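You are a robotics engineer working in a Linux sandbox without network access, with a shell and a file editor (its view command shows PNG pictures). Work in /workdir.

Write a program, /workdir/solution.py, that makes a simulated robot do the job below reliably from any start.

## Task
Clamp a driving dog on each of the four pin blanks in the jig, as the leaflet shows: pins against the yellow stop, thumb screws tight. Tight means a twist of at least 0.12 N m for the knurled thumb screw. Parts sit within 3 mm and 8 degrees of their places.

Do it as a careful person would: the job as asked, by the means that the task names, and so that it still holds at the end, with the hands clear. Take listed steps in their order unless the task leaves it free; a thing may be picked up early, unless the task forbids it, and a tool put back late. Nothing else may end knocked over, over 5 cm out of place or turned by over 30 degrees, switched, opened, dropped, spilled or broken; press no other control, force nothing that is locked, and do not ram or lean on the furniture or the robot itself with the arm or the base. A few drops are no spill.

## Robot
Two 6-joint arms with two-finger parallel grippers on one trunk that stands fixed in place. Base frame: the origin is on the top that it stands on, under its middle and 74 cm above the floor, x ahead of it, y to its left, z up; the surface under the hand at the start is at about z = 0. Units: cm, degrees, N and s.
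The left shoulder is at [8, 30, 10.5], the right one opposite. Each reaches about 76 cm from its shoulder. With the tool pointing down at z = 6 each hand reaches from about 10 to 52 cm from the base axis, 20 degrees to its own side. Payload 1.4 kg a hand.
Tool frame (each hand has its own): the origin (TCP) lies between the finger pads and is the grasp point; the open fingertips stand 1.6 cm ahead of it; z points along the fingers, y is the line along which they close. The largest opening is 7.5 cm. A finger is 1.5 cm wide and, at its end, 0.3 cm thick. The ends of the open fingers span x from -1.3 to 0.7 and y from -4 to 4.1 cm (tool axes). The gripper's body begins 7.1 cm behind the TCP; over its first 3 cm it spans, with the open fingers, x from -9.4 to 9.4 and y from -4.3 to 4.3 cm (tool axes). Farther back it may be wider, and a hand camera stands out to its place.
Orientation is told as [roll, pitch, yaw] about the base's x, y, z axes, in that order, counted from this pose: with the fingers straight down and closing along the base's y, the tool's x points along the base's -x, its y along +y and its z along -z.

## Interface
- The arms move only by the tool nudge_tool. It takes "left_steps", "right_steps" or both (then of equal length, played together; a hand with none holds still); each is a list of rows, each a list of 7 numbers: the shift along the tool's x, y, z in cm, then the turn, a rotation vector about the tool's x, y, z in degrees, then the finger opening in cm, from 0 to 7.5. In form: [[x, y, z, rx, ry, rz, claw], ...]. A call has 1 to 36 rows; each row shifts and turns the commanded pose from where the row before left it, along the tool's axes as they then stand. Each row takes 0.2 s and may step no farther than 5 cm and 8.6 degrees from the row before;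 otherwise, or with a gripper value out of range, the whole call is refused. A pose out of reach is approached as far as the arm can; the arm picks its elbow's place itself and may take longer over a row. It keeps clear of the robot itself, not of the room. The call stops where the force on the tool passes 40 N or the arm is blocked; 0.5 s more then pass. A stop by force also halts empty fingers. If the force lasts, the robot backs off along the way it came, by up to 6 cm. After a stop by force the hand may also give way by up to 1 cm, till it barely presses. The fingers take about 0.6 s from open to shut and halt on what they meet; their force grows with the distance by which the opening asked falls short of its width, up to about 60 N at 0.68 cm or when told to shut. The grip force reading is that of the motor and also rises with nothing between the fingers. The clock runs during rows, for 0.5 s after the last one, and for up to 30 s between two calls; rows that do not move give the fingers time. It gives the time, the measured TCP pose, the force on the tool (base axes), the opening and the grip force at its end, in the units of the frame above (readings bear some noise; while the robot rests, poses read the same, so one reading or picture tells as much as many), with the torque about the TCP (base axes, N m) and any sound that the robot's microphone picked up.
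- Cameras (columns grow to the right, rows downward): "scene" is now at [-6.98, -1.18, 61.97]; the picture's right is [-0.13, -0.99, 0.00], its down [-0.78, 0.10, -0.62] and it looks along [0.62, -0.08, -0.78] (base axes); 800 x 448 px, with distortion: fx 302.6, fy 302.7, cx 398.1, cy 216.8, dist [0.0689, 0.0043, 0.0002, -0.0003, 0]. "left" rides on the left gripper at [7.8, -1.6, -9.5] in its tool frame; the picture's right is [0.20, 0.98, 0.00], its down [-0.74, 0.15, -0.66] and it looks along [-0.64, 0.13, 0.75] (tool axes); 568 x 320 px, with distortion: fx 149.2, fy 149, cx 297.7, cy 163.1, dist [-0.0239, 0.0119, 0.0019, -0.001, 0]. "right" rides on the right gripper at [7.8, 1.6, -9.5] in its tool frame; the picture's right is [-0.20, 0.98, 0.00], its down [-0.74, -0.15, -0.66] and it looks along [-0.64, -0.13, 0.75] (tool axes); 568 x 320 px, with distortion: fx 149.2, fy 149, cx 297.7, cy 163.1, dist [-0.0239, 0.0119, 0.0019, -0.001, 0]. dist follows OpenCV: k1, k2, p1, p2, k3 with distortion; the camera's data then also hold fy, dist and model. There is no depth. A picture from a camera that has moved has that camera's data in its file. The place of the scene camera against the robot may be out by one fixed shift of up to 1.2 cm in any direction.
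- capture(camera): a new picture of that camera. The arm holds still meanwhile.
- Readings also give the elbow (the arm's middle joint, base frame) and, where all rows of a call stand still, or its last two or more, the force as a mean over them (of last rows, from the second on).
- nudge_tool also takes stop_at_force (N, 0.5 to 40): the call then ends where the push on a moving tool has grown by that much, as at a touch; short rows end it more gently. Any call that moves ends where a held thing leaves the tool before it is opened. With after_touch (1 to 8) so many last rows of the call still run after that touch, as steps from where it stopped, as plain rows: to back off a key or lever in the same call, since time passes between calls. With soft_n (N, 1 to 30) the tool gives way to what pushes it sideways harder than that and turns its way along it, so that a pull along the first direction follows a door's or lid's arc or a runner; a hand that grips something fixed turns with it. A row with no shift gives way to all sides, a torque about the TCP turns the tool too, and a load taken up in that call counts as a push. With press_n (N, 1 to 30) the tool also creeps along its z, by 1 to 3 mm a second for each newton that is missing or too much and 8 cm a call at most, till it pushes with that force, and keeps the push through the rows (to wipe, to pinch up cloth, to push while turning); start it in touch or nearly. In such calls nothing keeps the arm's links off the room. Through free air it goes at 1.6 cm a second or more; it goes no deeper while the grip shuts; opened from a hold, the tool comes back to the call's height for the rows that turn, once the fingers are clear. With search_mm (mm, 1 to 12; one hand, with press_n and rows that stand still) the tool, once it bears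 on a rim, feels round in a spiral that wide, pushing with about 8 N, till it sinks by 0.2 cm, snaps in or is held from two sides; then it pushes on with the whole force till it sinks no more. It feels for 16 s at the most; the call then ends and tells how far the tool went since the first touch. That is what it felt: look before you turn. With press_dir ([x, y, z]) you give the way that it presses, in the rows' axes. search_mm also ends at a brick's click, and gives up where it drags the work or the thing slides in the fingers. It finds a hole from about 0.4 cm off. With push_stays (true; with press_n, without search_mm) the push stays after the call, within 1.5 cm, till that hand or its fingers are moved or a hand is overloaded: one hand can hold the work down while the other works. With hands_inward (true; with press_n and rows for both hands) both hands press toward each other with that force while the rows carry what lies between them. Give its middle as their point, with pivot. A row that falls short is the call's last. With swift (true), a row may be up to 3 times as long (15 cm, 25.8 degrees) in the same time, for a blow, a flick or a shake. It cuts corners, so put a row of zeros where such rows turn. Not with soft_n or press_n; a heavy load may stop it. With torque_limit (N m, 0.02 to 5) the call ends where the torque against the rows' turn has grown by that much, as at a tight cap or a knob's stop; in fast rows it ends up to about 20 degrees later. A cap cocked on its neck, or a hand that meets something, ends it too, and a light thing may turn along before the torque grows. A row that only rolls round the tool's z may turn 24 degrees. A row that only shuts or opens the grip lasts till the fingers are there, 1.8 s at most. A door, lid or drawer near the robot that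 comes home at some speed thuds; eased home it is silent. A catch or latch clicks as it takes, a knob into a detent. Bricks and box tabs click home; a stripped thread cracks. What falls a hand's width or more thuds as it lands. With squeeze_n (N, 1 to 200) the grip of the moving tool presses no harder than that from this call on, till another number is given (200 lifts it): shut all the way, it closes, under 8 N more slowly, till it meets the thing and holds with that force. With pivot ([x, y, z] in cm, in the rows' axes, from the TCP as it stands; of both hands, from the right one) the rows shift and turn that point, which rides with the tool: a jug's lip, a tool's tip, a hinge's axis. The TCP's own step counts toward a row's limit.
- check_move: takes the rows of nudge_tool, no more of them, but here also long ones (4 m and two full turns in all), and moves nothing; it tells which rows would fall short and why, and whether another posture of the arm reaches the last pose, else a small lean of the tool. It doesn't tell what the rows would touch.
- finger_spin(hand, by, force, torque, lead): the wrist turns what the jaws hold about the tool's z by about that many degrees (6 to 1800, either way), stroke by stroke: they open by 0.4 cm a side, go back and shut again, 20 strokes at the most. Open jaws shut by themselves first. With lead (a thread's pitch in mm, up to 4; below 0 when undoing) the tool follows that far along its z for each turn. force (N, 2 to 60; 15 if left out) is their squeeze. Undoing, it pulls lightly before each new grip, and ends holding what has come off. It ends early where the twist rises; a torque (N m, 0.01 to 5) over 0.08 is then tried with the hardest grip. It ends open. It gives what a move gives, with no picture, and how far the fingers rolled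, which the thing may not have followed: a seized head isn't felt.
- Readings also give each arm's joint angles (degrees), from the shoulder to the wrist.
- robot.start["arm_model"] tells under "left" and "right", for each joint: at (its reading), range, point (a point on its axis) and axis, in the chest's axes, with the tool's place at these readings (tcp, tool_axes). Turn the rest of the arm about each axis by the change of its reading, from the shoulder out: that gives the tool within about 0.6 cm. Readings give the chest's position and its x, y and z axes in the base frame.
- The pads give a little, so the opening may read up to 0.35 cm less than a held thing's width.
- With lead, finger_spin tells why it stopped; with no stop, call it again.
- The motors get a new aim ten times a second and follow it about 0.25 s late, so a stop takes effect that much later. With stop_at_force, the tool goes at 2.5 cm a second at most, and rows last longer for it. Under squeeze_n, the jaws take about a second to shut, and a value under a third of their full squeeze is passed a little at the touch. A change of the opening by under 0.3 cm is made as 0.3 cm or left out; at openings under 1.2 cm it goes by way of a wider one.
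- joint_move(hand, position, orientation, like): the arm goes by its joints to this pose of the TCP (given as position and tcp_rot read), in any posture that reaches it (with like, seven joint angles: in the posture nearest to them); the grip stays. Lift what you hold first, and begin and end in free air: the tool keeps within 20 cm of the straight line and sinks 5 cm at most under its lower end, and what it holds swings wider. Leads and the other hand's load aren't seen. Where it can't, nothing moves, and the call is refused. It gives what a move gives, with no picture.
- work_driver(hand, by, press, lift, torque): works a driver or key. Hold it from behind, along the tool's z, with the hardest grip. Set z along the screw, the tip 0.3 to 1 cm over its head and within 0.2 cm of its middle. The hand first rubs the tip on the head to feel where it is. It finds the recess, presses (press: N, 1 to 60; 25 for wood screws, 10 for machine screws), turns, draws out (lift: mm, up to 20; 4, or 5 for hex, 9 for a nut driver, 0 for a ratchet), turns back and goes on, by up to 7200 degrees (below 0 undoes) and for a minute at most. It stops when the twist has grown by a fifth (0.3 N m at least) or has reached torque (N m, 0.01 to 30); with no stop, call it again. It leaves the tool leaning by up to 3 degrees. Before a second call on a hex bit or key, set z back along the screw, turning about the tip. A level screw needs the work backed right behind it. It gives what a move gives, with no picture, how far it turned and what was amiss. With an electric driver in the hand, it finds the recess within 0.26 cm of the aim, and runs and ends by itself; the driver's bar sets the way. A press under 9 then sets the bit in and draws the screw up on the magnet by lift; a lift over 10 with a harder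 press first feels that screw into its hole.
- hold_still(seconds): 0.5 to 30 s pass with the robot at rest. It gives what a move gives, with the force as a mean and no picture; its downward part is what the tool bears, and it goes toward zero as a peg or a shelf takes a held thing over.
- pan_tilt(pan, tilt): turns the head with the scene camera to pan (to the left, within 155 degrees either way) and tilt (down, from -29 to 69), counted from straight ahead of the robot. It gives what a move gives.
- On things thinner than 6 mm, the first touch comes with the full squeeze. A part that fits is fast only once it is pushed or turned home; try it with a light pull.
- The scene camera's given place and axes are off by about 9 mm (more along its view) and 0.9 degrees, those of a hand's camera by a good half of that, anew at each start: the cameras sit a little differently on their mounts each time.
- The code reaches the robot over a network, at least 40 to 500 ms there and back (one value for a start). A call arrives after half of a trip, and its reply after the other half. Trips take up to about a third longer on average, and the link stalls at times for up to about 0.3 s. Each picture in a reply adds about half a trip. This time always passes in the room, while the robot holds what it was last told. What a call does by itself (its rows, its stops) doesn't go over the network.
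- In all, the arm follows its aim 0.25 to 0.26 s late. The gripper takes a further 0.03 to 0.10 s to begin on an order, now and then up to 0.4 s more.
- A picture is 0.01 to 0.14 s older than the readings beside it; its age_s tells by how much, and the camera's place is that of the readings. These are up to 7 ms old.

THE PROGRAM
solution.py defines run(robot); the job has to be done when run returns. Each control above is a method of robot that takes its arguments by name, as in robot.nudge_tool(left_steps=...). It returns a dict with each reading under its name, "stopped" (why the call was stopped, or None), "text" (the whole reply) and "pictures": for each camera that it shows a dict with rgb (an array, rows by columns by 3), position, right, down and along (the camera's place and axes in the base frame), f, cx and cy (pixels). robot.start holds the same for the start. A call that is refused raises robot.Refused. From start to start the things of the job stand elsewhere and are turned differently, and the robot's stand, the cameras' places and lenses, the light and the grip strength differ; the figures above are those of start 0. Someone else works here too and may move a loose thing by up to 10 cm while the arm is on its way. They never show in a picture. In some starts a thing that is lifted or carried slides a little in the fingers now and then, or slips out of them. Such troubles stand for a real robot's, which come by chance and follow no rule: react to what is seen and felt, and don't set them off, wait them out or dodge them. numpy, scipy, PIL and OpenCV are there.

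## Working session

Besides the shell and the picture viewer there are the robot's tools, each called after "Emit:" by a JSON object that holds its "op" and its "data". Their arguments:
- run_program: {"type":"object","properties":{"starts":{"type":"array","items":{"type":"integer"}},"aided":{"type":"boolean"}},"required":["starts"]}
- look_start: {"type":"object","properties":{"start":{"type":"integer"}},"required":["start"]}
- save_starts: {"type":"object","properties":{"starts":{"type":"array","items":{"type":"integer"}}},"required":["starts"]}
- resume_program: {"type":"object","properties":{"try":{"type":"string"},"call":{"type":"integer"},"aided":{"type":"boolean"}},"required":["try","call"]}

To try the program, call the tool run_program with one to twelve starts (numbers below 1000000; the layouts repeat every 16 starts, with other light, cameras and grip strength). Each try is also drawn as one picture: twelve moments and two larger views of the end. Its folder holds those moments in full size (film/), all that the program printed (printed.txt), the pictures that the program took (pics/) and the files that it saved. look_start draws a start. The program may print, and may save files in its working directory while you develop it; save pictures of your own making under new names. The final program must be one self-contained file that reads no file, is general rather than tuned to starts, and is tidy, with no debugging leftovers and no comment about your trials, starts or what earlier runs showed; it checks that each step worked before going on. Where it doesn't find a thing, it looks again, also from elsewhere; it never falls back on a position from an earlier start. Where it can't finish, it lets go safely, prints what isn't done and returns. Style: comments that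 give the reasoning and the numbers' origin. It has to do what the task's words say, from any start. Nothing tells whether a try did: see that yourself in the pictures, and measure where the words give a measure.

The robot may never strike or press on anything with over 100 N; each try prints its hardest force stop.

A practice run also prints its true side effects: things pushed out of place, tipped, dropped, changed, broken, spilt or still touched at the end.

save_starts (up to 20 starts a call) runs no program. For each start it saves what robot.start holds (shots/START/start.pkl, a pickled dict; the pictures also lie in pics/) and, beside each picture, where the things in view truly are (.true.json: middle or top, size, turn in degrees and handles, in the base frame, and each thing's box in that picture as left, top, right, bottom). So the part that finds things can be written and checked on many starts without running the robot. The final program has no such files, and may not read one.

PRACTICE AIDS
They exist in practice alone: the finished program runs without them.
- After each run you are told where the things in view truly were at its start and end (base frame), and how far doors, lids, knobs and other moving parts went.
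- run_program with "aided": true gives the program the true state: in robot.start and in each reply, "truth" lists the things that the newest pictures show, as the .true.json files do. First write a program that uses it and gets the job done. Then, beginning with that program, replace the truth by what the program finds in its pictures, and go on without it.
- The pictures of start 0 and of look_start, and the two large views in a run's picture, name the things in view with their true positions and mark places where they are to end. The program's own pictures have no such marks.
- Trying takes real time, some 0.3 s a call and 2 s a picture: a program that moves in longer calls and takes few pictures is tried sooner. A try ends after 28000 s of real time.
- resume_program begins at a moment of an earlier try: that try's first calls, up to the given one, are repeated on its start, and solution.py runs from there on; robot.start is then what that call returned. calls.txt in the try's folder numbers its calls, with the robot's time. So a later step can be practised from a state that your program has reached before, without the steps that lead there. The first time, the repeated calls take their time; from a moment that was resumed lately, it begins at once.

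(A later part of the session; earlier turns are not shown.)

```bash
cd /workdir; cat src/l_hand.py src/d_belief.py; cat dev/drops.py dev/x9.py dev/x8.py
```

```text
# -------------------------------------------------------------------------- taking and putting

SQUEEZE = {'dog': 35, 'pin': 50, 'screw': 35}  # all steel; a pin held off its middle needs the most
SLID = np.array([.4, .03, .4, .5, 8, .5])  # in the tool's axes: a part slides and turns along the pads
NUDGED = np.array([.15, .15, .15, 3, 3, 3])
TIPS = {'dog': TAIL, 'screw': SHANK}  # how far below its origin the end is that goes into a hole
LIFTS = {'dog': 4.5, 'pin': 2.5, 'screw': 2.8}  # enough to get a part out of any hole or notch


class Grasp:
    """An arm's hold on a part: one of its grips, taken on one of its twins."""

    def __init__(self, arm, part, grip, twin):
        self.arm, self.part, self.twin = arm, part, twin
        self.hold, self.width, self.opening = twin @ grip[0], grip[1], grip[2]


class Handler(Worker):
    """Takes parts from where they are and puts them into holes and notches."""

    def see_home(self, view, home):
        """Fits what a part rests on, or is to rest on. Of those only the stores can be moved."""
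        arm, group = view.eye.parent, self.group(home)
        if home is self.belief:  # bare wood has no outline, but what stands on it has
            for thing in (self.jig, *self.stores.values(), self.leaflet):
                if thing.known():
                    self.spot(view, thing, group=self.group(thing))
        elif home.kind in STORES.values():
            if not (self.spot(view, home, ON_TABLE / 3, ON_TABLE * 2, group=group)
                    or self.spot(view, home, .4, 1.2, group=group, doubted=arm)):
                raise Missing(home)
        elif not self.spot(view, self.jig, .4, 1.2, doubted=arm) and view.fit([self.jig]).count > 150:
            raise Missing(self.jig)
        elif home is not self.jig:
            self.spot(view, home)

    def see_part(self, view, part, *spreads):
        if part.kind not in STORES:
            self.see_home(view, part)
            return True
        self.see_home(view, part.parent)
        return self.spot(view, part, *spreads)

    def see_held(self, arm, home):
        if arm.width < .5:
            raise Trouble(f'the {arm.held.kind} has slipped out')
        view = self.look(arm)
        self.see_home(view, home)
        view.explain(but=arm.held)
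        slid = np.kron(np.eye(2), arm.held.local()[:3, :3].T) * SLID
        return self.spot(view, arm.held, slid / 3, slid)

    def reach(self, grasp):
        """Brings the open fingers round the part, looking at it ever closer."""
        arm, part = grasp.arm, grasp.part

        def pose(back):
            return part.pose() @ grasp.hold @ shift(z=-back)

        arm.open(grasp.opening)
        if not norm((arm.solve(arm.behind(pose(0))) - arm.angles()) * LEVERS) < 10:
            self.go(arm, self.stand_off(arm, arm.behind(pose(0))))
            self.see_part(self.look(arm), part)
        self.go(arm, arm.solve(arm.behind(pose(0))))
        seen = self.see_part(self.look(arm), part)
        arm.straight(arm.behind(pose(0), 2.5))
        if not (self.see_part(self.look(arm), part) or seen):
            raise Missing(part)
        arm.straight(pose(0), .15)
        arm.trim(np.array([0, 0, 1.]), pose(-1)[:3, 3], .08, level=True)
        if norm((arm.pose() - pose(0))[:3] @ (0, 0, 1, 1)) > .3:
            raise Trouble(f'the fingers do not get round the {part.kind}')

    @staticmethod
    def squeeze(grasp, force):
        width = grasp.arm.grip(force)
        if not -.4 < width - grasp.width < .15:
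            grasp.arm.open(grasp.opening)
            raise Trouble(f'the fingers shut to {width} cm on the {grasp.part.kind}')

    def clasp(self, grasp, force):
        arm, part = grasp.arm, grasp.part
        self.squeeze(grasp, force)
        part.pass_to(arm, (.03, .03, .03, .5, .5, .5), snapped(part.kind, grasp.width))
        arm.held = part

    def take(self, grasp):
        arm, home = grasp.arm, grasp.part.parent
        self.reach(grasp)
        self.clasp(grasp, SQUEEZE[grasp.part.kind])
        arm.lift(LIFTS[grasp.part.kind])
        if home is not self.belief:
            home.loosen(ON_TABLE * (.1, .1, 0, 0, 0, .1))  # it may have been dragged a little

    def way_in(self, kind, place):
        """The poses, counted from a place, by which a part comes down to it."""
        if kind != 'pin':
            return np.array([inv(place) @ shift(z=LIFTS[kind] + .3) @ place])
        if min(norm((apply(place, (-PIN_HALF, 0, 0)) - arm.chain.base)[:2]) for arm in self.arms) > 9:
            return np.array([shift(z=3), shift(z=1.1)])
        # A shoulder overhangs the place of the pin's rear end, so that end goes in first, under it.
        return np.array([shift(-PIN_HALF, 0, .7) @ turn(y=-tilt) @ shift(PIN_HALF + ahead)
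                         for tilt, ahead in ((12, 3), (12, 0), (4, 0))])

    def bring(self, grasp, home, seat, way):
        """Carries the held part through poses near a seat on home, looking again at each.

        Returns the handiest twin of the seat.
        """
        arm, part = grasp.arm, grasp.part
        turns, place = [(t @ inv(grasp.twin), cost) for t, cost in twins(part.kind)], home.pose() @ seat
        cost = grasp_costs(Room(self, arm, grasp.opening), place, turns, inv(part.local())[None], place @ way, -.2)
        if not np.isfinite(cost.min()):
            raise Trouble(f'there is no room to put the {part.kind} down')
        twin = turns[cost.argmin()][0]

        def tool(offset):
            return home.pose() @ seat @ offset @ twin @ inv(part.local())

        self.go(arm, self.stand_off(arm, tool(way[0])))
        self.see_held(arm, home)
        self.go(arm, arm.solve(tool(way[0])))
        self.see_held(arm, home)
        for offset in way[1:]:
            arm.straight(tool(offset), .2)
            self.see_held(arm, home)
        return seat @ twin

    def probe(self, arm, home, mouth, aside):
        """Aims the held part's tip at the mouth of a hole, sinks it, and returns how deep it got."""
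        part, tip = arm.held, np.array([0, 0, -TIPS[arm.held.kind]])
        # The hover is the posture of first touch with the shoulder alone turned back.
        q = arm.solve(home.pose() @ mouth @ frame(-tip) @ inv(part.local()))
        point = apply(part.local(), tip)
        q[1] += .65 / (arm.place_of(point, q + (0, 1, 0, 0, 0, 0)) - arm.place_of(point, q))[2]
        arm.glide([q], .25)
        for _ in range(4):
            self.see_held(arm, home)
            before, point, target = arm.q, apply(part.local(), tip), (home.pose() @ mouth)[:3, 3]
            arm.trim(point, target + aside, .035)
            if abs(arm.q - before).max() < .05:
                break
        arm.move(np.linspace(arm.angles(), arm.posture_for(point, target - .9 * UP, [1]), 6)[1:], hold=2, free=False)
        return target[2] - arm.place_of(point, arm.angles())[2]

    def insert(self, grasp, home, seat, depth):
        """Puts the held dog or screw into a hole that takes so much of it, and lets go."""
        arm, part = grasp.arm, grasp.part
        seat = self.bring(grasp, home, seat, self.way_in(part.kind, home.pose() @ seat))
        mouth = seat @ shift(z=depth - TIPS[part.kind])
        # The camera is least sure along its own line of sight, so later tries feel along that.
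        along = unit(arm.eye.pose()[:3, 2] * (1, 1, 0))
        across = np.cross(UP, along)
        for x, y in ((0, 0), (.07, 0), (.15, 0), (-.08, 0), (.23, 0), (.05, .1), (.05, -.1), (-.17, 0), (.32, 0), (-.27, 0)):
            # On the rim the arm gives way by 2 mm; in the hole it gets 7 mm deep or more.
            if self.probe(arm, home, mouth, x * along + y * across) > .5:
                break
        else:
            raise Trouble(f'the {part.kind} does not find its hole')
        if depth > 1:
            arm.straight(shift(z=.1) @ home.pose() @ seat @ inv(part.local()), .15, free=False)
        arm.relax()

    def lay(self, grasp, home, seat):
        """Lowers the held part onto a seat: V blocks, notches or the table."""
        arm, part = grasp.arm, grasp.part
        seat = self.bring(grasp, home, seat, self.way_in(part.kind, home.pose() @ seat))
        arm.straight(shift(z=-.05) @ home.pose() @ seat @ inv(part.local()), .1, free=False)
        arm.relax()

    def let_go(self, grasp, home, seat, spread):
        """Leaves the part to settle on its seat, draws back, and tells whether it is seen there."""
        arm, part = grasp.arm, grasp.part
        arm.open(grasp.opening)
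        part.put(home, seat, spread)
        arm.straight(arm.behind(arm.pose()))
        return self.see_part(self.look(arm), part)


# ------------------------------------------------------------------------------- the estimate

class Belief:
    """A Kalman filter over all unknown errors. It also stands for the base frame."""
    kind = 'table'

    def __init__(self):
        self.x, self.cov = np.zeros(0), np.zeros((0, 0))

    def pose(self):
        return np.eye(4)

    def unknowns(self):
        return np.zeros(0, int)

    def add(self, spread):
        index = np.arange(len(spread)) + len(self.x)
        self.x, self.cov = np.pad(self.x, (0, len(index))), np.pad(self.cov, (0, len(index)))
        self.loosen(index, spread)
        return index

    def loosen(self, index, spread):
        """Adds doubt: a spread for each unknown, or a matrix with a likely step in each column."""
        steps = spread if np.ndim(spread) == 2 else np.eye(len(index)) * spread
        self.cov[np.ix_(index, index)] += steps @ steps.T

    def relation(self, a, b):
        """b's pose in a's frame, the unknowns that bear on it, and its step for each of them."""
        index = np.setxor1d(a.unknowns(), b.unknowns())
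        pose, slopes = inv(a.pose()) @ b.pose(), []
        for i in index:
            self.x[i] += 1e-4
            d = inv(a.pose() @ pose) @ b.pose() * 1e4
            self.x[i] -= 1e-4
            slopes.append([*d[:3, 3], *np.degrees([d[2, 1], d[0, 2], d[1, 0]])])
        return pose, index, np.transpose(slopes)

    def expect(self, a, b):
        """b's pose in a's frame and the covariance of its error, in b's axes."""
        pose, index, slopes = self.relation(a, b)
        return pose, slopes @ self.cov[np.ix_(index, index)] @ slopes.T + 1e-6 * np.eye(6)

    def learn(self, a, b, pose, weight, pull=np.zeros(6)):
        """Takes in a measurement of b's pose in a's frame.

        It comes as the curvature (weight) and slope (pull) of its log likelihood at pose, so
        that it may leave some directions open. The second round mends the linearisation.
        """
        before = self.x.copy()
        for _ in range(2):
            now, index, slopes = self.relation(a, b)
            cross = self.cov[:, index] @ slopes.T
            gain = cross @ np.linalg.inv(np.eye(6) + weight @ slopes @ cross[index])
            miss = slopes @ (self.x - before)[index] - gap(pose, now)
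            self.x = before + gain @ (weight @ miss + pull)
        self.cov -= gain @ weight @ cross.T
        self.cov = (self.cov + self.cov.T) / 2


class Thing:
    """Something rigid whose pose on its parent (the table, a store, a hand) is uncertain."""

    def __init__(self, belief, kind, parent=None, pose=np.eye(4), spread=np.zeros(6)):
        self.belief, self.kind, self.shape = belief, kind, SHAPES.get(kind)
        self.index = belief.add(np.zeros(6))
        self.put(parent, pose, spread)

    def put(self, parent, pose, spread):
        """Forgets what was known; with no parent, the thing's place is unknown."""
        self.parent, self.nominal = parent, pose
        self.belief.x[self.index] = self.belief.cov[self.index] = self.belief.cov[:, self.index] = 0
        self.loosen(spread)

    def loosen(self, spread):
        self.belief.loosen(self.index, spread)

    def pass_to(self, parent, spread, snap=None):
        """Changes the parent and keeps what is known of the pose.

        snap turns that pose into the one that the new parent enforces, and also gives the
        directions (rows of steps) in which it does.
        """
        pose, index, slopes = self.belief.relation(parent, self)
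        if snap:
            pose, fixed = snap(pose)
            slopes = slopes - fixed.T @ fixed @ slopes
        cov = self.belief.cov
        cross = slopes @ cov[index]
        cross[:, self.index] = cross[:, index] @ slopes.T
        cov[self.index], cov[:, self.index] = cross, cross.T
        self.parent, self.nominal, self.belief.x[self.index] = parent, pose, 0
        self.loosen(spread)

    def local(self):
        return self.nominal @ step(self.belief.x[self.index])

    def pose(self):
        return self.parent.pose() @ self.local()

    def unknowns(self):
        return np.r_[self.parent.unknowns(), self.index]

    def known(self):
        return self.parent is not None and (not isinstance(self.parent, Thing) or self.parent.known())


from post import *
import io,contextlib
def cases():
    out=[]
    for r in sorted(glob.glob('/workdir/runs/027_*')):
        D=pickle.load(open(r+'/drops.pkl','rb'))
        for kind in dict.fromkeys(d[0] for d in D):
            out.append((r.split('/')[-1],kind,[d for d in D if d[0]==kind]))
    return out
def open_view(run,d):
    j=load(run,d[1]); arm={a.side:a for a in j.arms}.get(d[2])
    return j,(j.look(arm,d[3]) if arm else j.view(None,d[3]))
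def true_place(run,kind,D):
    j=load(run,D[0][1]); known=[p.pose()[:3,3] for p in j.parts[kind] if p.known()]
    for d in D:
        for t in d[4] or []:
            if kind in t['name'] and 'block' not in t['name'] and 'rest' not in t['name']:
                c=np.array(t['centre'])
                if min(norm((c-k)[:2]) for k in known)>1.3 or abs(c[2]-{'dog':3.7,'pin':2.6,'screw':1.8}[kind])>.15: return t
# drop experiment: lets go of one part of each kind somewhere on the way, then takes views
def run(robot):
    job=Supervisor(robot); job.survey()
    rng=np.random.default_rng(int(abs(robot.start['left_position'][0]*100+robot.start['right_position'][1]*1e4)))
    out=[]
    for kind in rng.permutation(list(STORES)).tolist():
        job.fetch(kind); grasp,y=job.errand; arm=grasp.arm; part=grasp.part
        place=job.jig.pose()@shift(y=y)@TARGETS[kind]; way=job.way_in(kind,place)
        turns=[(t@inv(grasp.twin),c) for t,c in twins(kind)]
        cost=grasp_costs(Room(job,arm,grasp.opening),place,turns,inv(part.local())[None],place@way,-.2)
        path=job.room(arm).route(job.stand_off(arm,place@way[0]@turns[cost.argmin()][0]@inv(part.local())))
        share=rng.choice([.15,.3,.45,.6,.95]); k=max(int(share*len(path)),1)
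        rec=[]; send=arm.send; 
        class Stop(Exception): pass
        def grab(c,**k): rec.extend(c); raise Stop
        arm.send=grab
        try: arm.glide(path)
        except Stop: pass
        del arm.send
        k=max(int(share*(len(rec)-2)),2)
        rows=[]
        for n,aim in enumerate(arm.chain.tool(np.array(rec[:k+1]))):
            for p in line(arm.aim,aim,int(max(norm(gap(arm.aim,aim).reshape(2,3))/(4.95,8.4)))+1):
                row=np.rint(gap(arm.aim,p)*np.repeat((100,10),3))/np.repeat((100,10),3)
                rows.append([*row.tolist(),0. if n<k-1 else grasp.opening]); arm.aim=arm.aim@step(row)
        r=robot.nudge_tool(**{arm.side+'_steps':rows}); arm.read(r); arm.claw=grasp.opening; arm.resync()
        job.lose(part); arm.held=None; point=part.nominal[:3,3]*(1,1,0)+2*UP
        log('DROP',kind,share,part.nominal[:3,3],r['text'][-200:])
        def note(a,v):
            name=f'drop_{kind}_{_CALLS[0]}.pkl'; save(job,name)
            out.append((kind,name,a and a.side,job.robot.last['pictures'][a.side if a else 'scene'],job.robot.last.get('truth'),part.nominal))
        for v in job.close_views(point):
            note(v.eye.parent,v)
        job.park(arm,[point]); note(None,job.view())
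        pickle.dump(out,open('drops.pkl','wb'))
run=guarded(run)
```

```bash
cd /workdir; cat src/e_view.py src/h_room.py; cat dev/dbg.py dev/post.py dev/dry.py dev/edit.py dev/env.sh
```

```text
# ------------------------------------------------------------------------------------ seeing

BINS = 8  # edge directions are told apart in steps of 22.5 degrees


def ramp(value, zero, one):
    return np.clip((value - zero) / (one - zero), 0, 1).astype(np.float32)


def sample(image, pixels, method=cv2.INTER_LINEAR):
    return cv2.remap(image, pixels.astype(np.float32), None, method)


def shadowed(eye, points, centres, radii):
    """Whether the sight lines from eye to the points pass through any of the balls."""
    rays, centres = points - eye, centres - eye
    dots, lengths = rays @ centres.T, norm(rays)[:, None] ** 2
    t = np.clip(dots / lengths, 0, 1)
    return (norm(centres) ** 2 - t * (2 * dots - t * lengths) < radii ** 2).any(1)


class Fit:
    """An outline laid on a picture: its pose before the camera and how well the edges agree."""
    pose, weight, pull = np.eye(4), np.zeros((6, 6)), np.zeros(6)
    count, quality, surprise = 0, 0., 0.

    def merit(self):
        """Edges found beyond the third that clutter yields by chance, less the prior's doubt."""
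        return (self.quality - .3) * self.count - self.surprise / 2


class View:
    """One picture, with the camera that took it and whatever may stand in its way."""

    def __init__(self, picture, eye, things, balls):
        self.eye, self.belief, self.things, self.balls = eye, eye.belief, things, balls
        self.focal = np.array([picture['f'], picture['fy']])
        self.centre, self.lens = np.array([picture['cx'], picture['cy']]), picture['dist']
        image = picture['rgb'].astype(np.float32)
        self.size = np.array(image.shape[1::-1])
        # Exposure differs between cameras, so all are brought to one brightness.
        self.image = image * (130 / np.percentile(image[::4, ::4].mean(2), 70)).astype(np.float32)
        self.nearest, self.taken = None, np.zeros(image.shape[:2], np.float32)

    def pixels(self, points):
        p = points[..., :2] / np.maximum(points[..., 2:], .1)
        r = np.minimum(norm(p)[..., None] ** 2, 9)
        k1, k2, p1, p2, k3 = self.lens
        skew = np.array([p2, p1])
        bent = p * (1 + r * (k1 + r * (k2 + r * k3)) + 2 * (p @ skew)[..., None]) + r * skew
        return bent * self.focal + self.centre

    def framed(self, points, border=3):
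        uv = self.pixels(points)
        return (points[..., 2] > 1) & ((uv > border) & (uv < self.size - 1 - border)).all(-1)

    def outline(self, group, spacing=3.):
        """Visible points, some pixels apart, on a group's edges, in its first member's frame."""
        camera, home = self.eye.pose(), inv(group[0].pose())
        points, strides = [], []
        for thing in group:
            shape, pose = thing.shape, thing.pose()
            seen = inv(camera) @ pose
            sight = inv(seen)[:3, 3] - shape.middles
            one, two = (sight * shape.face1).sum(1) > 0, (sight * shape.face2).sum(1) > 0
            facing = np.where(shape.smooth, one ^ two, one | two)[shape.owner]
            p, s = shape.points[facing], shape.strides[facing]
            inside = self.framed(apply(seen, p))
            p, s = p[inside], s[inside]
            run = np.cumsum(norm(self.pixels(apply(seen, p + s)) - self.pixels(apply(seen, p))))
            kept = np.diff(run // spacing, prepend=0) > 0
            points.append(apply(pose, p[kept]))
            strides.append(s[kept] @ pose[:3, :3].T)
        points, strides = np.concatenate(points), np.concatenate(strides)
        if group[0].kind != 'fingers':
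            free = ~self.hidden(points)
            points, strides = points[free], strides[free]
        return apply(home, points), strides @ home[:3, :3].T

    def hidden(self, points):
        eye = self.eye.pose()[:3, 3]
        hidden = shadowed(eye, points, *self.balls)
        for thing in self.things:
            if thing.known():
                pose, (middle, half, _) = thing.pose(), thing.shape.hull
                near = ~hidden & shadowed(eye, points, (pose @ middle)[None, :3, 3], norm(half))
                if near.any():
                    hidden[near] = thing.shape.hides(apply(inv(pose), eye), apply(inv(pose), points[near]))
        return hidden

    def explain(self, but):
        """Sets aside the edges of all known things but one, so that its outline cannot lean on them."""
        things = [thing for thing in self.things if thing.known() and thing is not but]
        points = apply(inv(self.eye.pose()) @ things[0].pose(), self.outline(things, .7)[0])
        self.taken[tuple(np.rint(self.pixels(points)).astype(int).T[::-1])] = 1
        self.nearest, self.taken = None, cv2.dilate(self.taken, cv2.getStructuringElement(cv2.MORPH_CROSS, (3, 3)))

    def shelve(self, lost):
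        """Keeps the picture for a search: the camera's pose is fixed, and misleading areas are set aside.

        Those are the print on the leaflet, the gleam on other parts, and the arms.
        """
        camera = self.eye.pose()
        self.eye = Thing(self.belief, 'camera', self.belief, camera, [.07] * 3 + [.2] * 3)
        for thing in self.things:
            if thing.known() and thing.kind in ('leaflet', *STORES):
                middle = thing.shape.hull[0][:3, 3]
                points = apply(inv(camera) @ thing.pose(), middle + 1.13 * (thing.shape.points - middle))
                uv = self.pixels(points[points[:, 2] > .3 * norm(points)]).astype(np.int32)
                if len(uv):
                    cv2.fillConvexPoly(self.taken, cv2.convexHull(uv), 1)
        self.balls = self.balls[0], self.balls[1] + .25
        self.explain(but=lost)

    def project(self, pose, points, strides):
        """Pixels, directions across the edges, and the pixels' motion for each step of the pose."""
        uv = self.pixels(apply(pose, points))
        across = unit(self.pixels(apply(pose, points + strides / 10)) - uv)[:, ::-1] * (-1, 1)
        flow = [self.pixels(apply(pose @ step(d), points)) - uv for d in np.eye(6) * 1e-3]
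        return uv, across, np.stack(flow, -1) * 1e3

    def edge_table(self):
        """For each direction and pixel, the nearest edge pixel that runs about that way."""
        if self.nearest is None:
            soft = cv2.GaussianBlur(self.image, (0, 0), .7)
            gx, gy = cv2.Sobel(soft, -1, 1, 0), cv2.Sobel(soft, -1, 0, 1)
            edges = cv2.Canny(gx.astype(np.int16), gy.astype(np.int16), 25, 50, L2gradient=True) > 255 * self.taken
            twice = np.arctan2(2 * (gx * gy).sum(2), (gx * gx - gy * gy).sum(2))
            tables = []
            for k in range(BINS):
                chosen = edges & (np.cos(twice - 2 * np.pi * k / BINS) > .7)
                chosen[0, 0] = True
                _, label = cv2.distanceTransformWithLabels(
                    (~chosen).astype(np.uint8), cv2.DIST_L2, 5, labelType=cv2.DIST_LABEL_PIXEL)
                tables.append(np.argwhere(chosen)[:, ::-1].astype(np.int16)[label - 1])
            self.nearest = np.array(tables)
        return self.nearest

    def toward_edges(self, uv, across):
        """For each pixel, the step to the nearest edge that lies the same way."""
        kind = np.rint(np.arctan2(across[:, 1], across[:, 0]) * BINS / np.pi).astype(int) % BINS
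        cell = np.clip(np.rint(uv), 0, self.size - 1).astype(int)
        return self.edge_table()[kind, cell[..., 1], cell[..., 0]] - uv

    def scan(self, thing, shifts):
        """Tries a thing's outline at many shifts; returns the best score and the shift that has it."""
        points, strides = self.outline([thing], 4)
        if len(points) < 9:
            return -np.inf, shifts[0]
        thin = slice(None, None, len(points) // 50 + 1)
        camera, pose = inv(self.eye.pose()), thing.pose()
        uv, ahead = self.pixels(apply(camera @ pose, [points[thin], (points + strides / 10)[thin]]))
        motion = self.pixels(apply(camera, pose[:3, 3] + shifts)) - self.pixels((camera @ pose)[:3, 3])
        misses = norm(self.toward_edges(uv + motion[:, None], (ahead - uv)[:, ::-1] * (-1, 1)))
        scores = (np.exp(-.5 * (misses / 1.7) ** 2) - .45).sum(1) / np.sqrt(len(uv))
        return scores.max(), shifts[scores.argmax()]

    def search(self, pose, cov, points, strides):
        """Steps from the expected pose that lay the outline on edges, the best few first.

        Thousands of draws from the prior are ranked by their distance to like edges, and the
        best of them are pulled onto those edges.
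        """
        thin = slice(None, None, len(points) // 160 + 1)
        uv, across, flow = self.project(pose, points[thin], strides[thin])
        slopes = np.einsum('ni,nik->nk', across, flow)
        doubt = np.sqrt(np.einsum('nik,kl,nil', flow, cov, flow) / len(uv))
        if doubt < 1.2:
            return [np.zeros(6)]
        firm = np.linalg.inv(cov)

        def misses(moves):
            turned = Rotation.from_rotvec(moves[:, 3:], degrees=True).as_matrix()
            moved = points[thin] @ turned.transpose(0, 2, 1) + moves[:, None, :3]
            return self.toward_edges(self.pixels(apply(pose, moved)), across)

        def ranked(moves, reach):
            near = np.exp(-.5 * (norm(misses(moves)) / reach) ** 2).sum(1)
            return moves[np.argsort(.25 * ((moves @ firm) * moves).sum(1) - near)]

        draws = np.random.default_rng(0).normal(size=(int(min(3000, 100 + 30 * doubt ** 2)), 6))
        draws[0] = 0
        reach = np.clip(doubt / 3, 1.5, 5)
        moves = ranked(1.3 * draws @ np.linalg.cholesky(cov).T, reach)[:120]
        for reach in np.geomspace(reach * 1.5, 1.2, 8):
            miss = misses(moves)
            weighted = (1 + (norm(miss) / reach) ** 2)[..., None] ** -2 * slopes / reach ** 2
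            pull = np.einsum('hnk,hn->hk', weighted, (miss * across).sum(2)) - moves @ firm
            curve = weighted.transpose(0, 2, 1) @ slopes + firm
            moves = moves + np.linalg.solve(curve, pull[..., None])[..., 0]
        best = []
        for move in ranked(moves, 1):
            if len(best) < 3 and all(norm(flow @ (move - other)).mean() > 1.5 for other in best):
                best.append(move)
        return best

    def edges_near(self, uv, across, reach):
        """Offset across each point to the likeliest edge, to a fraction of a pixel, and its strength."""
        offsets = np.arange(-np.ceil(reach) - 1, np.ceil(reach) + 1.1, .5)
        comb, along = uv[:, None] + offsets[:, None] * across[:, None], across[:, None, ::-1] * (1, -1)
        before, on, after = (sample(self.image, comb + k * along, cv2.INTER_CUBIC) for k in (-1, 0, 1))
        profile = (before + on + after) / 3
        slope = norm(profile[:, 2:] - profile[:, :-2])
        left, mid, right = slope[:, :-2], slope[:, 1:-1], slope[:, 2:]
        peak = (mid >= left) & (mid > right)
        offset = offsets[2:-2] + peak * .25 * (right - left) / np.maximum(2 * mid - left - right, 1e-6)
        # A slope of 10 grey levels a pixel counts half; so does an edge that crosses at 30 degrees.
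        askew = norm(after - before)[:, 2:-2] / 2
        strength = peak * mid ** 2 / (mid ** 2 + 3 * askew ** 2 + 100)
        pick = np.arange(len(uv)), np.argmax(strength * np.exp(-(offset / reach) ** 2), 1)
        return offset[pick], strength[pick]

    def refine(self, expected, cov, move, points, strides):
        fit, firm = Fit(), np.linalg.inv(cov)
        fit.pose = expected @ step(move)
        for reach in (2.5, 2, 1.5, 1.5):
            uv, across, flow = self.project(fit.pose, points, strides)
            offset, strength = self.edges_near(uv, across, reach)
            fresh = sample(self.taken, (uv + offset[:, None] * across)[None])[0] < .5
            strength = strength * fresh * self.framed(apply(fit.pose, points))
            slopes, move = np.einsum('ni,nik->nk', across, flow), np.zeros(6)
            for scale in (.7, .5, .35, .35):
                # Neighbouring points err alike, so each counts as if it were good to 0.7 pixels.
                trust = strength / (1 + ((offset - slopes @ move) / (reach * scale)) ** 2) ** 2 / .5
                fit.weight = (slopes.T * trust) @ slopes
                pull = slopes.T @ (trust * offset) - firm @ gap(expected, fit.pose)
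                move = np.linalg.solve(fit.weight + firm, pull)
            fit.pose, offset = fit.pose @ step(move), offset - slopes @ move
        fit.pull, moved = slopes.T @ (trust * offset), gap(expected, fit.pose)
        fit.count, fit.surprise = fresh.sum(), moved @ firm @ moved
        fit.quality = np.sum(ramp(strength, .15, .6) * (abs(offset) < .7)) / max(fit.count, 12)
        return fit

    def fit(self, group):
        """Fits the outline of things that move as one, starting from what is believed of the first."""
        points, strides = self.outline(group)
        if len(points) < 12:
            return Fit()
        expected, cov = self.belief.expect(self.eye, group[0])
        return max((self.refine(expected, cov, move, points, strides)
                    for move in self.search(expected, cov, points, strides)), key=Fit.merit)

    def accept(self, thing, fit):
        # However many edges agree, the shapes themselves are only true to 0.1 mm and 0.05 degrees.
        floor = np.linalg.inv(np.eye(6) + fit.weight * np.repeat((.01, .05), 3) ** 2)
        self.belief.learn(self.eye, thing, fit.pose, floor @ fit.weight, floor @ fit.pull)


# ---------------------------------------------------------------------------- keeping clear

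FAR = 4.  # clearances beyond this are all the same
LEVERS = np.array([.75, .75, .6, .42, .3, .17])  # cm that the hand moves for a degree of each joint
TUCKED = (-28, 126, 80, 90)  # shoulder, elbow and wrist with the hand drawn in to 13 cm

BEARINGS = np.array([turn(z=yaw)[:2, 0] for yaw in range(0, 360, 15)]).T


def extent(centres, radii):
    """How far a set of balls reaches toward each bearing."""
    return (centres[..., :2] @ BEARINGS + radii[:, None]).max(-2)


def apart(a, a_radii, b, b_radii):
    """The least gap between two sets of balls, for each of many postures."""
    squares = norm(a)[..., None] ** 2 + norm(b)[:, None] ** 2 - 2 * a @ b.transpose(0, 2, 1)
    return (np.sqrt(abs(squares)) - a_radii[:, None] - b_radii).min((1, 2))


class Room:
    """What one arm has to keep clear of, and ways through it."""

    def __init__(self, bench, arm, width, skip=(), alone=False, loaded=False):
        self.arm, self.hand, self.open_to = arm, arm.hand(width), bench.open_to()
        if loaded and arm.held:
            balls = PART_BALLS[arm.held.kind]
            self.hand = np.r_[self.hand, np.c_[apply(arm.held.local(), balls[:, :3]), balls[:, 3]]]
        self.outer = (self.hand[:, 3] > .6) | (self.hand[:, 2] > 1)
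        # The leaflet is light and only roughly known, and the robot stops well short of itself.
        self.solids = []
        for thing in bench.things:
            if thing.known() and thing not in skip and thing is not arm.held:
                pose, pad = thing.pose(), 1.5 * (thing is bench.leaflet)
< truncated lines 283-301 >
..., :6], radii[:6] + .7))
        low, high = (centres - radii[:, None]).min(1) - FAR, (centres + radii[:, None]).max(1) + FAR
        for (pose, half, round_, pad), middle, extent in zip(self.solids, self.middles, self.extents):
            near = np.flatnonzero(((low < middle + extent) & (high > middle - extent)).all(1))
            which, ball = np.nonzero(centres[near, :, 2] - radii < middle[2] + extent[2] + FAR)
            if len(which):
                out = abs((centres[near[which], ball] - middle) @ pose[:3, :3])
                if round_:
                    out[:, 0], out[:, 1] = norm(out[:, :2]), 0
                out -= half
                np.minimum.at(least, near[which],
                              norm(np.maximum(out, 0)) + np.minimum(out.max(1), 0) - radii[ball] - pad)
        return least

    def beyond(self, postures, limit):
        return (extent(*self.arm.balls(postures, self.hand)) - limit).max(1)

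    def route(self, goal):
        """Postures that lead to the goal well clear of everything.

        The ends may lie in tight spots; the clearance asked for grows with the distance from them.
        The floor is raised by the height of a store that may not have been seen. A wall may stand
        wherever nothing is known to be, so the arm swings out no farther than the ends need.
        """
        ends = np.array([self.arm.angles(), goal])
        tight = self.clearance(ends, 3)
        limit = np.maximum(self.open_to, extent(*self.arm.balls(ends, self.hand)).max(0))
        for wanted, growth, slack in ((3.3, .25, .3), (2.2, .12, .3), (1.2, .05, 1), (.6, 0, 8)):
            def lack(postures):
                away = norm((postures[:, None] - ends) * LEVERS)
                needed = np.minimum((tight - .15 + growth * away).min(1), wanted)
                return np.maximum(needed - self.clearance(postures, 3), self.beyond(postures, limit) - slack)

            way = between(*ends)
            if lack(way).max() > 0:
                way = shortest_way(np.r_[ends, self.waypoints(ends)], lack)
            if way is not None:
                return way
        raise Trouble(f'no clear way for the {self.arm.side} arm')

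    def waypoints(self, ends):
        """Random postures about the straight way, mostly higher, and some with the hand drawn in."""
        rng = np.random.default_rng(0)
        share = np.clip(rng.uniform(-.3, 1.3, (600, 1)), 0, 1)
        nodes = ends[0] + share * (ends[1] - ends[0])
        spread = rng.uniform(.1, 1, share.shape) ** 2 * np.full(6, 30)
        nodes[::4, 1:5], spread[::4] = TUCKED, (8, 5, 5, 5, 5, 35)
        nodes += rng.normal((0, -.5, 0, 0, 0, 0), 1, nodes.shape) * spread
        return nodes[self.arm.chain.margin(nodes) > 3]


def between(a, b):
    return np.linspace(a, b, int(norm((b - a) * LEVERS) / 1.5) + 3)[1:]


def shortest_way(nodes, lack):
    """The shortest way from the first posture to the second by way of the others, or None.

    lack tells how much clearance postures are short of. Legs are checked only once they are wanted.
    """
    nodes = np.r_[nodes[:2], nodes[2:][lack(nodes[2:]) <= 0]]
    lengths = norm((nodes[:, None] - nodes) * LEVERS) + 1e-6
    costs, checked = lengths + 4, set()
    for _ in range(150):
        before, chain = dijkstra(costs, indices=0, return_predecessors=True)[1], [1]
        while chain[0] > 0:
            chain.insert(0, before[chain[0]])
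        if chain[0] < 0:
            break
        legs = {(a, b): between(nodes[a], nodes[b]) for a, b in zip(chain, chain[1:])}
        for leg in legs.keys() - checked:
            short = lack(legs[leg])
            if short.max() <= 0:
                checked.add(leg)
                continue
            # Other legs that pass close to the same spot would fail there too.
            away = norm((nodes - legs[leg][short.argmax()]) * LEVERS)[:, None] ** 2
            along = np.clip((away - away.T) / (2 * lengths) + lengths / 2, 0, lengths)
            passing = away - along * ((away - away.T) / lengths + lengths - along)
            costs[passing < (1.6 * short.max()) ** 2] = costs[leg] = 0
        if checked.issuperset(legs):
            return np.concatenate(list(legs.values()))
    return None

# ---- dev hooks
import pickle, time, traceback, os
np.set_printoptions(precision=2,suppress=True,linewidth=200)
_LOG=open('log.txt','w')
def log(*a): print(*a,file=_LOG,flush=True)
_N=[0]; _CUR={}
def _wrap(cls,name,after=None,before=None):
    f=getattr(cls,name)
    def g(self,*a,**k):
        if before: before(self,*a,**k)
        r=f(self,*a,**k)
        if after: after(self,r,*a,**k)
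        return r
    setattr(cls,name,g)
def _flush():
    if 'im' in _CUR:
        cv2.imwrite(_CUR['name'],_CUR['im'][::-1,::-1] if _CUR['flip'] else _CUR['im'],[1,85]); _CUR.clear()
def _view(self,v,arm=None,picture=None):
    _flush(); _N[0]+=1
    s=3 if arm else 2
    _CUR.update(s=s,name=f'v{_N[0]:03d}.jpg',flip=bool(arm),im=cv2.resize(np.clip(v.image[...,::-1]*1.15,0,255).astype(np.uint8),None,fx=s,fy=s,interpolation=cv2.INTER_CUBIC))
    log(f'-- view {_N[0]} {arm.side if arm else "scene"} call {_CALLS[0]}', arm.pose()[:3,3] if arm else '')
_wrap(Bench,'view',_view)
def _paint(view,group,col):
    if 'im' not in _CUR: return
    P,S=view.outline(group,2.5); M=inv(view.eye.pose())@group[0].pose(); s=_CUR['s']
    for u in view.pixels(apply(M,P)):
        cv2.circle(_CUR['im'],tuple(np.rint(((u+.5)*s-.5)*16).astype(int)),13,col,-1,cv2.LINE_AA,4)
_spot=Worker.spot
def spot(self,view,thing,*spreads,group=None,**k):
    was=inv(view.eye.pose())@thing.pose()
    r=_spot(self,view,thing,*spreads,group=group,**k)
    now=inv(view.eye.pose())@thing.pose()
    if r: log(f'   {thing.kind} q={r.quality:.2f} n={r.count} s={r.surprise:.1f} moved',gap(was,now),*(('in jig',(inv(self.jig.pose())@thing.pose())[:3,3],(inv(self.jig.pose())@thing.pose())[:3,2 if thing.kind=='screw' else 0]*57.3) if thing.kind in STORES and thing.parent not in self.stores.values() else ('z',thing.pose()[2,3].round(2))))
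    else:
        f=view.fit(group or [thing]); log(f'   {thing.kind} NOT SEEN q={f.quality:.2f} n={f.count} s={f.surprise:.1f}')
    _paint(view,group or [thing],(0,255,0) if r else (0,0,255))
    return r
Worker.spot=spot
_wrap(Bench,'find',lambda s,r,t,v:log('   find',t.kind,r,t.pose()[:2,3] if t.known() else '',np.degrees(np.arctan2(*t.pose()[1::-1,0])).round(1) if t.known() else ''))
_wrap(Arm,'move',lambda s,r,p,*a,**k:log(f'      move {s.side} n={len(p)} short',r,'q',s.q.round(1),'tw',s.twist,'w',s.width,'lead',s.lead.ravel()) )
_wrap(Arm,'trim',lambda s,r,*a,**k:log(f'   trim left {r:.3f}'))
_wrap(Arm,'grip',lambda s,r,*a,**k:log(f'   grip {r}'))
_wrap(Handler,'probe',lambda s,r,*a,**k:log(f'   ENTER depth {r:.2f}'))
_wrap(Job,"plan",lambda s,r,*a,**k:r and log(f'PLAN {r[0].part.kind} {s.parts[r[0].part.kind].index(r[0].part)} -> {r[1]} {r[0].arm.side} w={r[0].width} hold',r[0].hold[:3,3],'z',(r[0].part.pose()@r[0].hold)[:3,2]))
_wrap(Job,'turning_grasp',lambda s,r,*a:log('TURN',r[0].arm.side,len(r[1]),'z',r[1][0][:3,2]))
_wrap(Job,'sliding_grasp',lambda s,r,*a:log('SLIDE',r[0].arm.side,'stroke',round(r[1],2),'z',r[0].hold[:3,2]))
_CALLS=[0]; _REC=[]
_wrap(Arm,'send',lambda s,r,c,*a,**k:_REC.append(('send',s.side,np.array(c),np.array(r[s.side+'_joint angles'])[JOINTS],r[s.side+'_ft_force'],r[s.side+'_moment'],r['clock'])))
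_wrap(Arm,'read',lambda s,r,*a:_REC.append(('read',s.side,s.q.copy(),s.reading.copy(),s.held and s.held.kind)))
_wrap(View,'accept',lambda s,r,t,f:_REC.append(('fit',getattr(s.eye.parent,'side',None),t.kind,f.pose,f.weight,f.pull,s.eye.local(),t.pose())))
class Spy:
    def __init__(s,r): s.__dict__['r']=r
    def __getattr__(s,n):
        f=getattr(s.r,n)
        if n in('start','Refused'): return f
        def g(**k):
            _CALLS[0]+=1; r=f(**k)
            if r.get('stopped'): log('STOPPED',r['stopped'])
            t=[l for l in r.get('text','').split('\n') if l and not l.startswith(('clock','left_','right_','chest','head pan','stops so far','left joints allow','right joints allow'))]
            if t and n!='capture': log('   TEXT',' | '.join(t)[:400])
            s.__dict__['last']=r
            return r
        return g
def save(job,name):
    r=job.robot; job.robot=None
    for a in job.arms: a.robot=None
    try: pickle.dump(_state(job),open(name,'wb'))
    finally:
        job.robot=r
        for a in job.arms: a.robot=r
    log('SAVED',name,'call',_CALLS[0])
def _state(job):
    things=[job.overhead.parent,job.overhead]+job.things+[t for a in job.arms for t in (a.eye,a.fingers,a.stand)]
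    objs=[job.belief]+job.arms+things
    ref=lambda o: None if o is None else [k for k,x in enumerate(objs) if x is o][0]
    return dict(start={k:v for k,v in job._start.items()},x=job.belief.x,cov=job.belief.cov,things=[(ref(t.parent),t.nominal) for t in things],
        arms=[{**{k:v for k,v in a.__dict__.items() if isinstance(v,(np.ndarray,float,int))},'held':ref(a.held)} for a in job.arms],
        fitted={k:{y:ref(p) for y,p in d.items()} for k,d in job.fitted.items()},done=job.done,calls=_CALLS[0],drawn=job.drawn,failures=job.failures,
        errand=job.errand and (ref(job.errand[0].arm),ref(job.errand[0].part),{k:v for k,v in job.errand[0].__dict__.items() if k not in('arm','part')},job.errand[1]))
def restore(robot,st):
    class F: start=st['start']
    job=Supervisor(F); job.robot=robot; job._start=st['start']
    things=[job.overhead.parent,job.overhead]+job.things+[t for a in job.arms for t in (a.eye,a.fingers,a.stand)]
    objs=[job.belief]+job.arms+things
    job.belief.x,job.belief.cov=st['x'],st['cov']
    for t,(p,n) in zip(things,st['things']): t.parent,t.nominal=None if p is None else objs[p],n
    for a,d in zip(job.arms,st['arms']):
        a.__dict__.update(d); a.robot=robot; a.held=None if d['held'] is None else objs[d['held']]
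    job.fitted={k:{y:objs[p] for y,p in d.items()} for k,d in st['fitted'].items()}
    _CALLS[0]=st['calls']; job.done=st['done']; job.drawn=st.get('drawn',False); job.failures=st.get('failures',0)
    if st.get('errand'):
        a,p,d,y=st['errand']; g=Grasp.__new__(Grasp); g.__dict__.update(d,arm=objs[a],part=objs[p]); job.errand=g,y
    return job
def guarded(f):
    def run(robot):
        t=time.time()
        try: f(Spy(robot))
        except Exception: log(traceback.format_exc()); print(traceback.format_exc()[-400:])
        pickle.dump(_REC,open('rec.pkl','wb'))
        _flush(); print('calls',_CALLS[0],'views',_N[0],'real',round(time.time()-t),'cpu',round(time.process_time()))
    return run
def _fit_next(s,kind):
    name=f'{kind}{len(s.done[kind])}'+(f'_{s.failures}' if s.failures else '')+'.pkl'
    save(s,name)
_wrap(Job,'fit_next',before=_fit_next)
def _rec(s,t):
    log('RECOVER',t,[f.name for f in traceback.extract_tb(t.__traceback__) if f.name!='g'][1:]); save(s,f'trouble{_CALLS[0]}.pkl')
_wrap(Supervisor,'recover',before=_rec)
_wrap(Job,'stroke',lambda s,r,*a:log('   STROKE',r))
_init=Supervisor.__init__
def _i(s,robot): _init(s,robot); s._start=robot.start
Supervisor.__init__=_i
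from show import *
_o=open
def open_(p,*a): return _o('/tmp/log.txt',*a) if p=='log.txt' else _o(p,*a)
exec(compile(_o('/workdir/dev/dbg.py').read().replace("open('log.txt','w')","sys.stdout"),'dbg','exec'),globals())
def pic(run,name):
    d=json.load(open(f'/workdir/runs/{run}/pics/{name}.json')); d['rgb']=cv2.imread(f'/workdir/runs/{run}/pics/{name}.png')[...,::-1]
    return d
def load(run,name):
    st=pickle.load(open(f'/workdir/runs/{run}/{name}','rb')); return restore(None,st)
"""dry run: ideal joints, no pictures; tests the planning on the saved layouts"""
from layouts import *
class Ideal:
    class Refused(Exception): pass
    def __init__(s,st): s.start=st
def dry(i,kinds=('dog','pin','screw')):
    t0=time.time(); j=bench(i,Supervisor); LEAFS={}
    worst=[9,None]; rows=[0]; EXT=np.zeros(4)
    def move(self,postures,**k):
        postures=np.array(postures); assert np.isfinite(postures).all()
        rows[0]+=len(postures)+4
        c=Room(j,self,self.width,[p for k in j.parts.values() for p in k if norm((p.pose()-self.pose())[:3,3])<8]).clearance(postures).min()
        if c<worst[0]: worst[:]=round(c,2),[sys._getframe(k).f_code.co_name for k in (1,2,3,4)],self.side,postures[[0,-1]].round().tolist(),sum(map(len,j.done.values()))
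        EXT[:]=np.maximum(EXT,extent(*self.balls(postures,self.hand(self.width))).max(0)[::6])
        e=extent(*self.balls(postures,self.hand(self.width))).max(0)[18]
        if self.chain.tool(postures[-1])[2,3]>52: print(' UP'+self.side[0],postures[-1].round().astype(int),end='')
        if c<0 or (e>47.7 and i%16 in(0,2,14,15)): print('\n  !!',round(c,1),round(e,1),self.side,[sys._getframe(k).f_code.co_name for k in (1,2,3,4,5)],postures[[0,-1]].round().tolist())
        self.q=postures[-1]; self.twist=.1
        if self.claw==0 and not self.held:
            j.n+=1; self.twist=.5*(j.n>2)
        if self.held and self.held.kind=='pin' and len(postures)==9 and k.get('hold')==2: pass
    Arm.move=move; Arm.error=lambda s,l,w:np.zeros(6); Arm.relax=lambda s:None; Arm.trim=lambda s,*a,**k:0
    def op(s,w): s.held=None; s.width=s.claw=w
    def grip(s,f): s.width=j.w; s.claw=0; return j.w
    Arm.open=op; Arm.grip=grip
    Job.look=lambda s,*a:None; Job.see_home=lambda s,*a:None; Job.spot=lambda s,*a,**k:True
    def reach(s,g): j.w=g.width; j.n=0; Handler.reach(s,g)
    Job.reach=reach
    def tg(s,arms,screw):
        r=TG(s,arms,screw); screw.nominal[2,3]=SCREWED_HOME; print(f' t{r[0].arm.side[0]}{len(r[1])}/{angle(r[1][0][:3,2],-UP):.0f}',end=''); return r
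    def sg(s,*a):
        r=SG(s,*a); print(f' s{r[0].arm.side[0]}{r[1]:.1f}',end=''); return r
    def pl(s,kind):
        r=PL(s,kind)
        if not r: print(' NOPLAN',end=''); return r
        g,y=r; print(f' | {g.arm.side[0]}{STATIONS.index(y)} l{angle((g.part.pose()@g.hold)[:3,2],-UP):.0f}',end=''); return g,y
    Job.turning_grasp,Job.sliding_grasp,Job.plan=tg,sg,pl
    print('layout',i,'leaflet',j.leaflet.known())
    try:
        for kind in kinds:
            print('  ',kind,end='')
            while len(j.done[kind])<4: j.fit_next(kind)
            print()
        j.finish()
    except Trouble as e:
        import traceback; print('\n   TROUBLE',e,[f.name for f in traceback.extract_tb(e.__traceback__)])
    print('   ext +x+y-x-y',EXT.round(1),'worst',worst[0],worst[1][2:],'rows',rows[0],'time',round(time.time()-t0),flush=True)
    return j
TG,SG,PL=Job.turning_grasp,Job.sliding_grasp,Job.plan
if __name__=='__main__':
    for i in sys.argv[1:]: dry(int(i))
def sub(f,a,b,n=1):
    f='/workdir/src/'+f if '/' not in f else f
    s=open(f).read(); assert a in s,(f,a); open(f,'w').write(s.replace(a,b) if n==0 else s.replace(a,b,n))
export OPENBLAS_NUM_THREADS=1 MALLOC_TRIM_THRESHOLD_=1000000000 MALLOC_MMAP_THRESHOLD_=1000000000
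export PYTHONPATH=$PYTHONPATH:/workdir/dev
```

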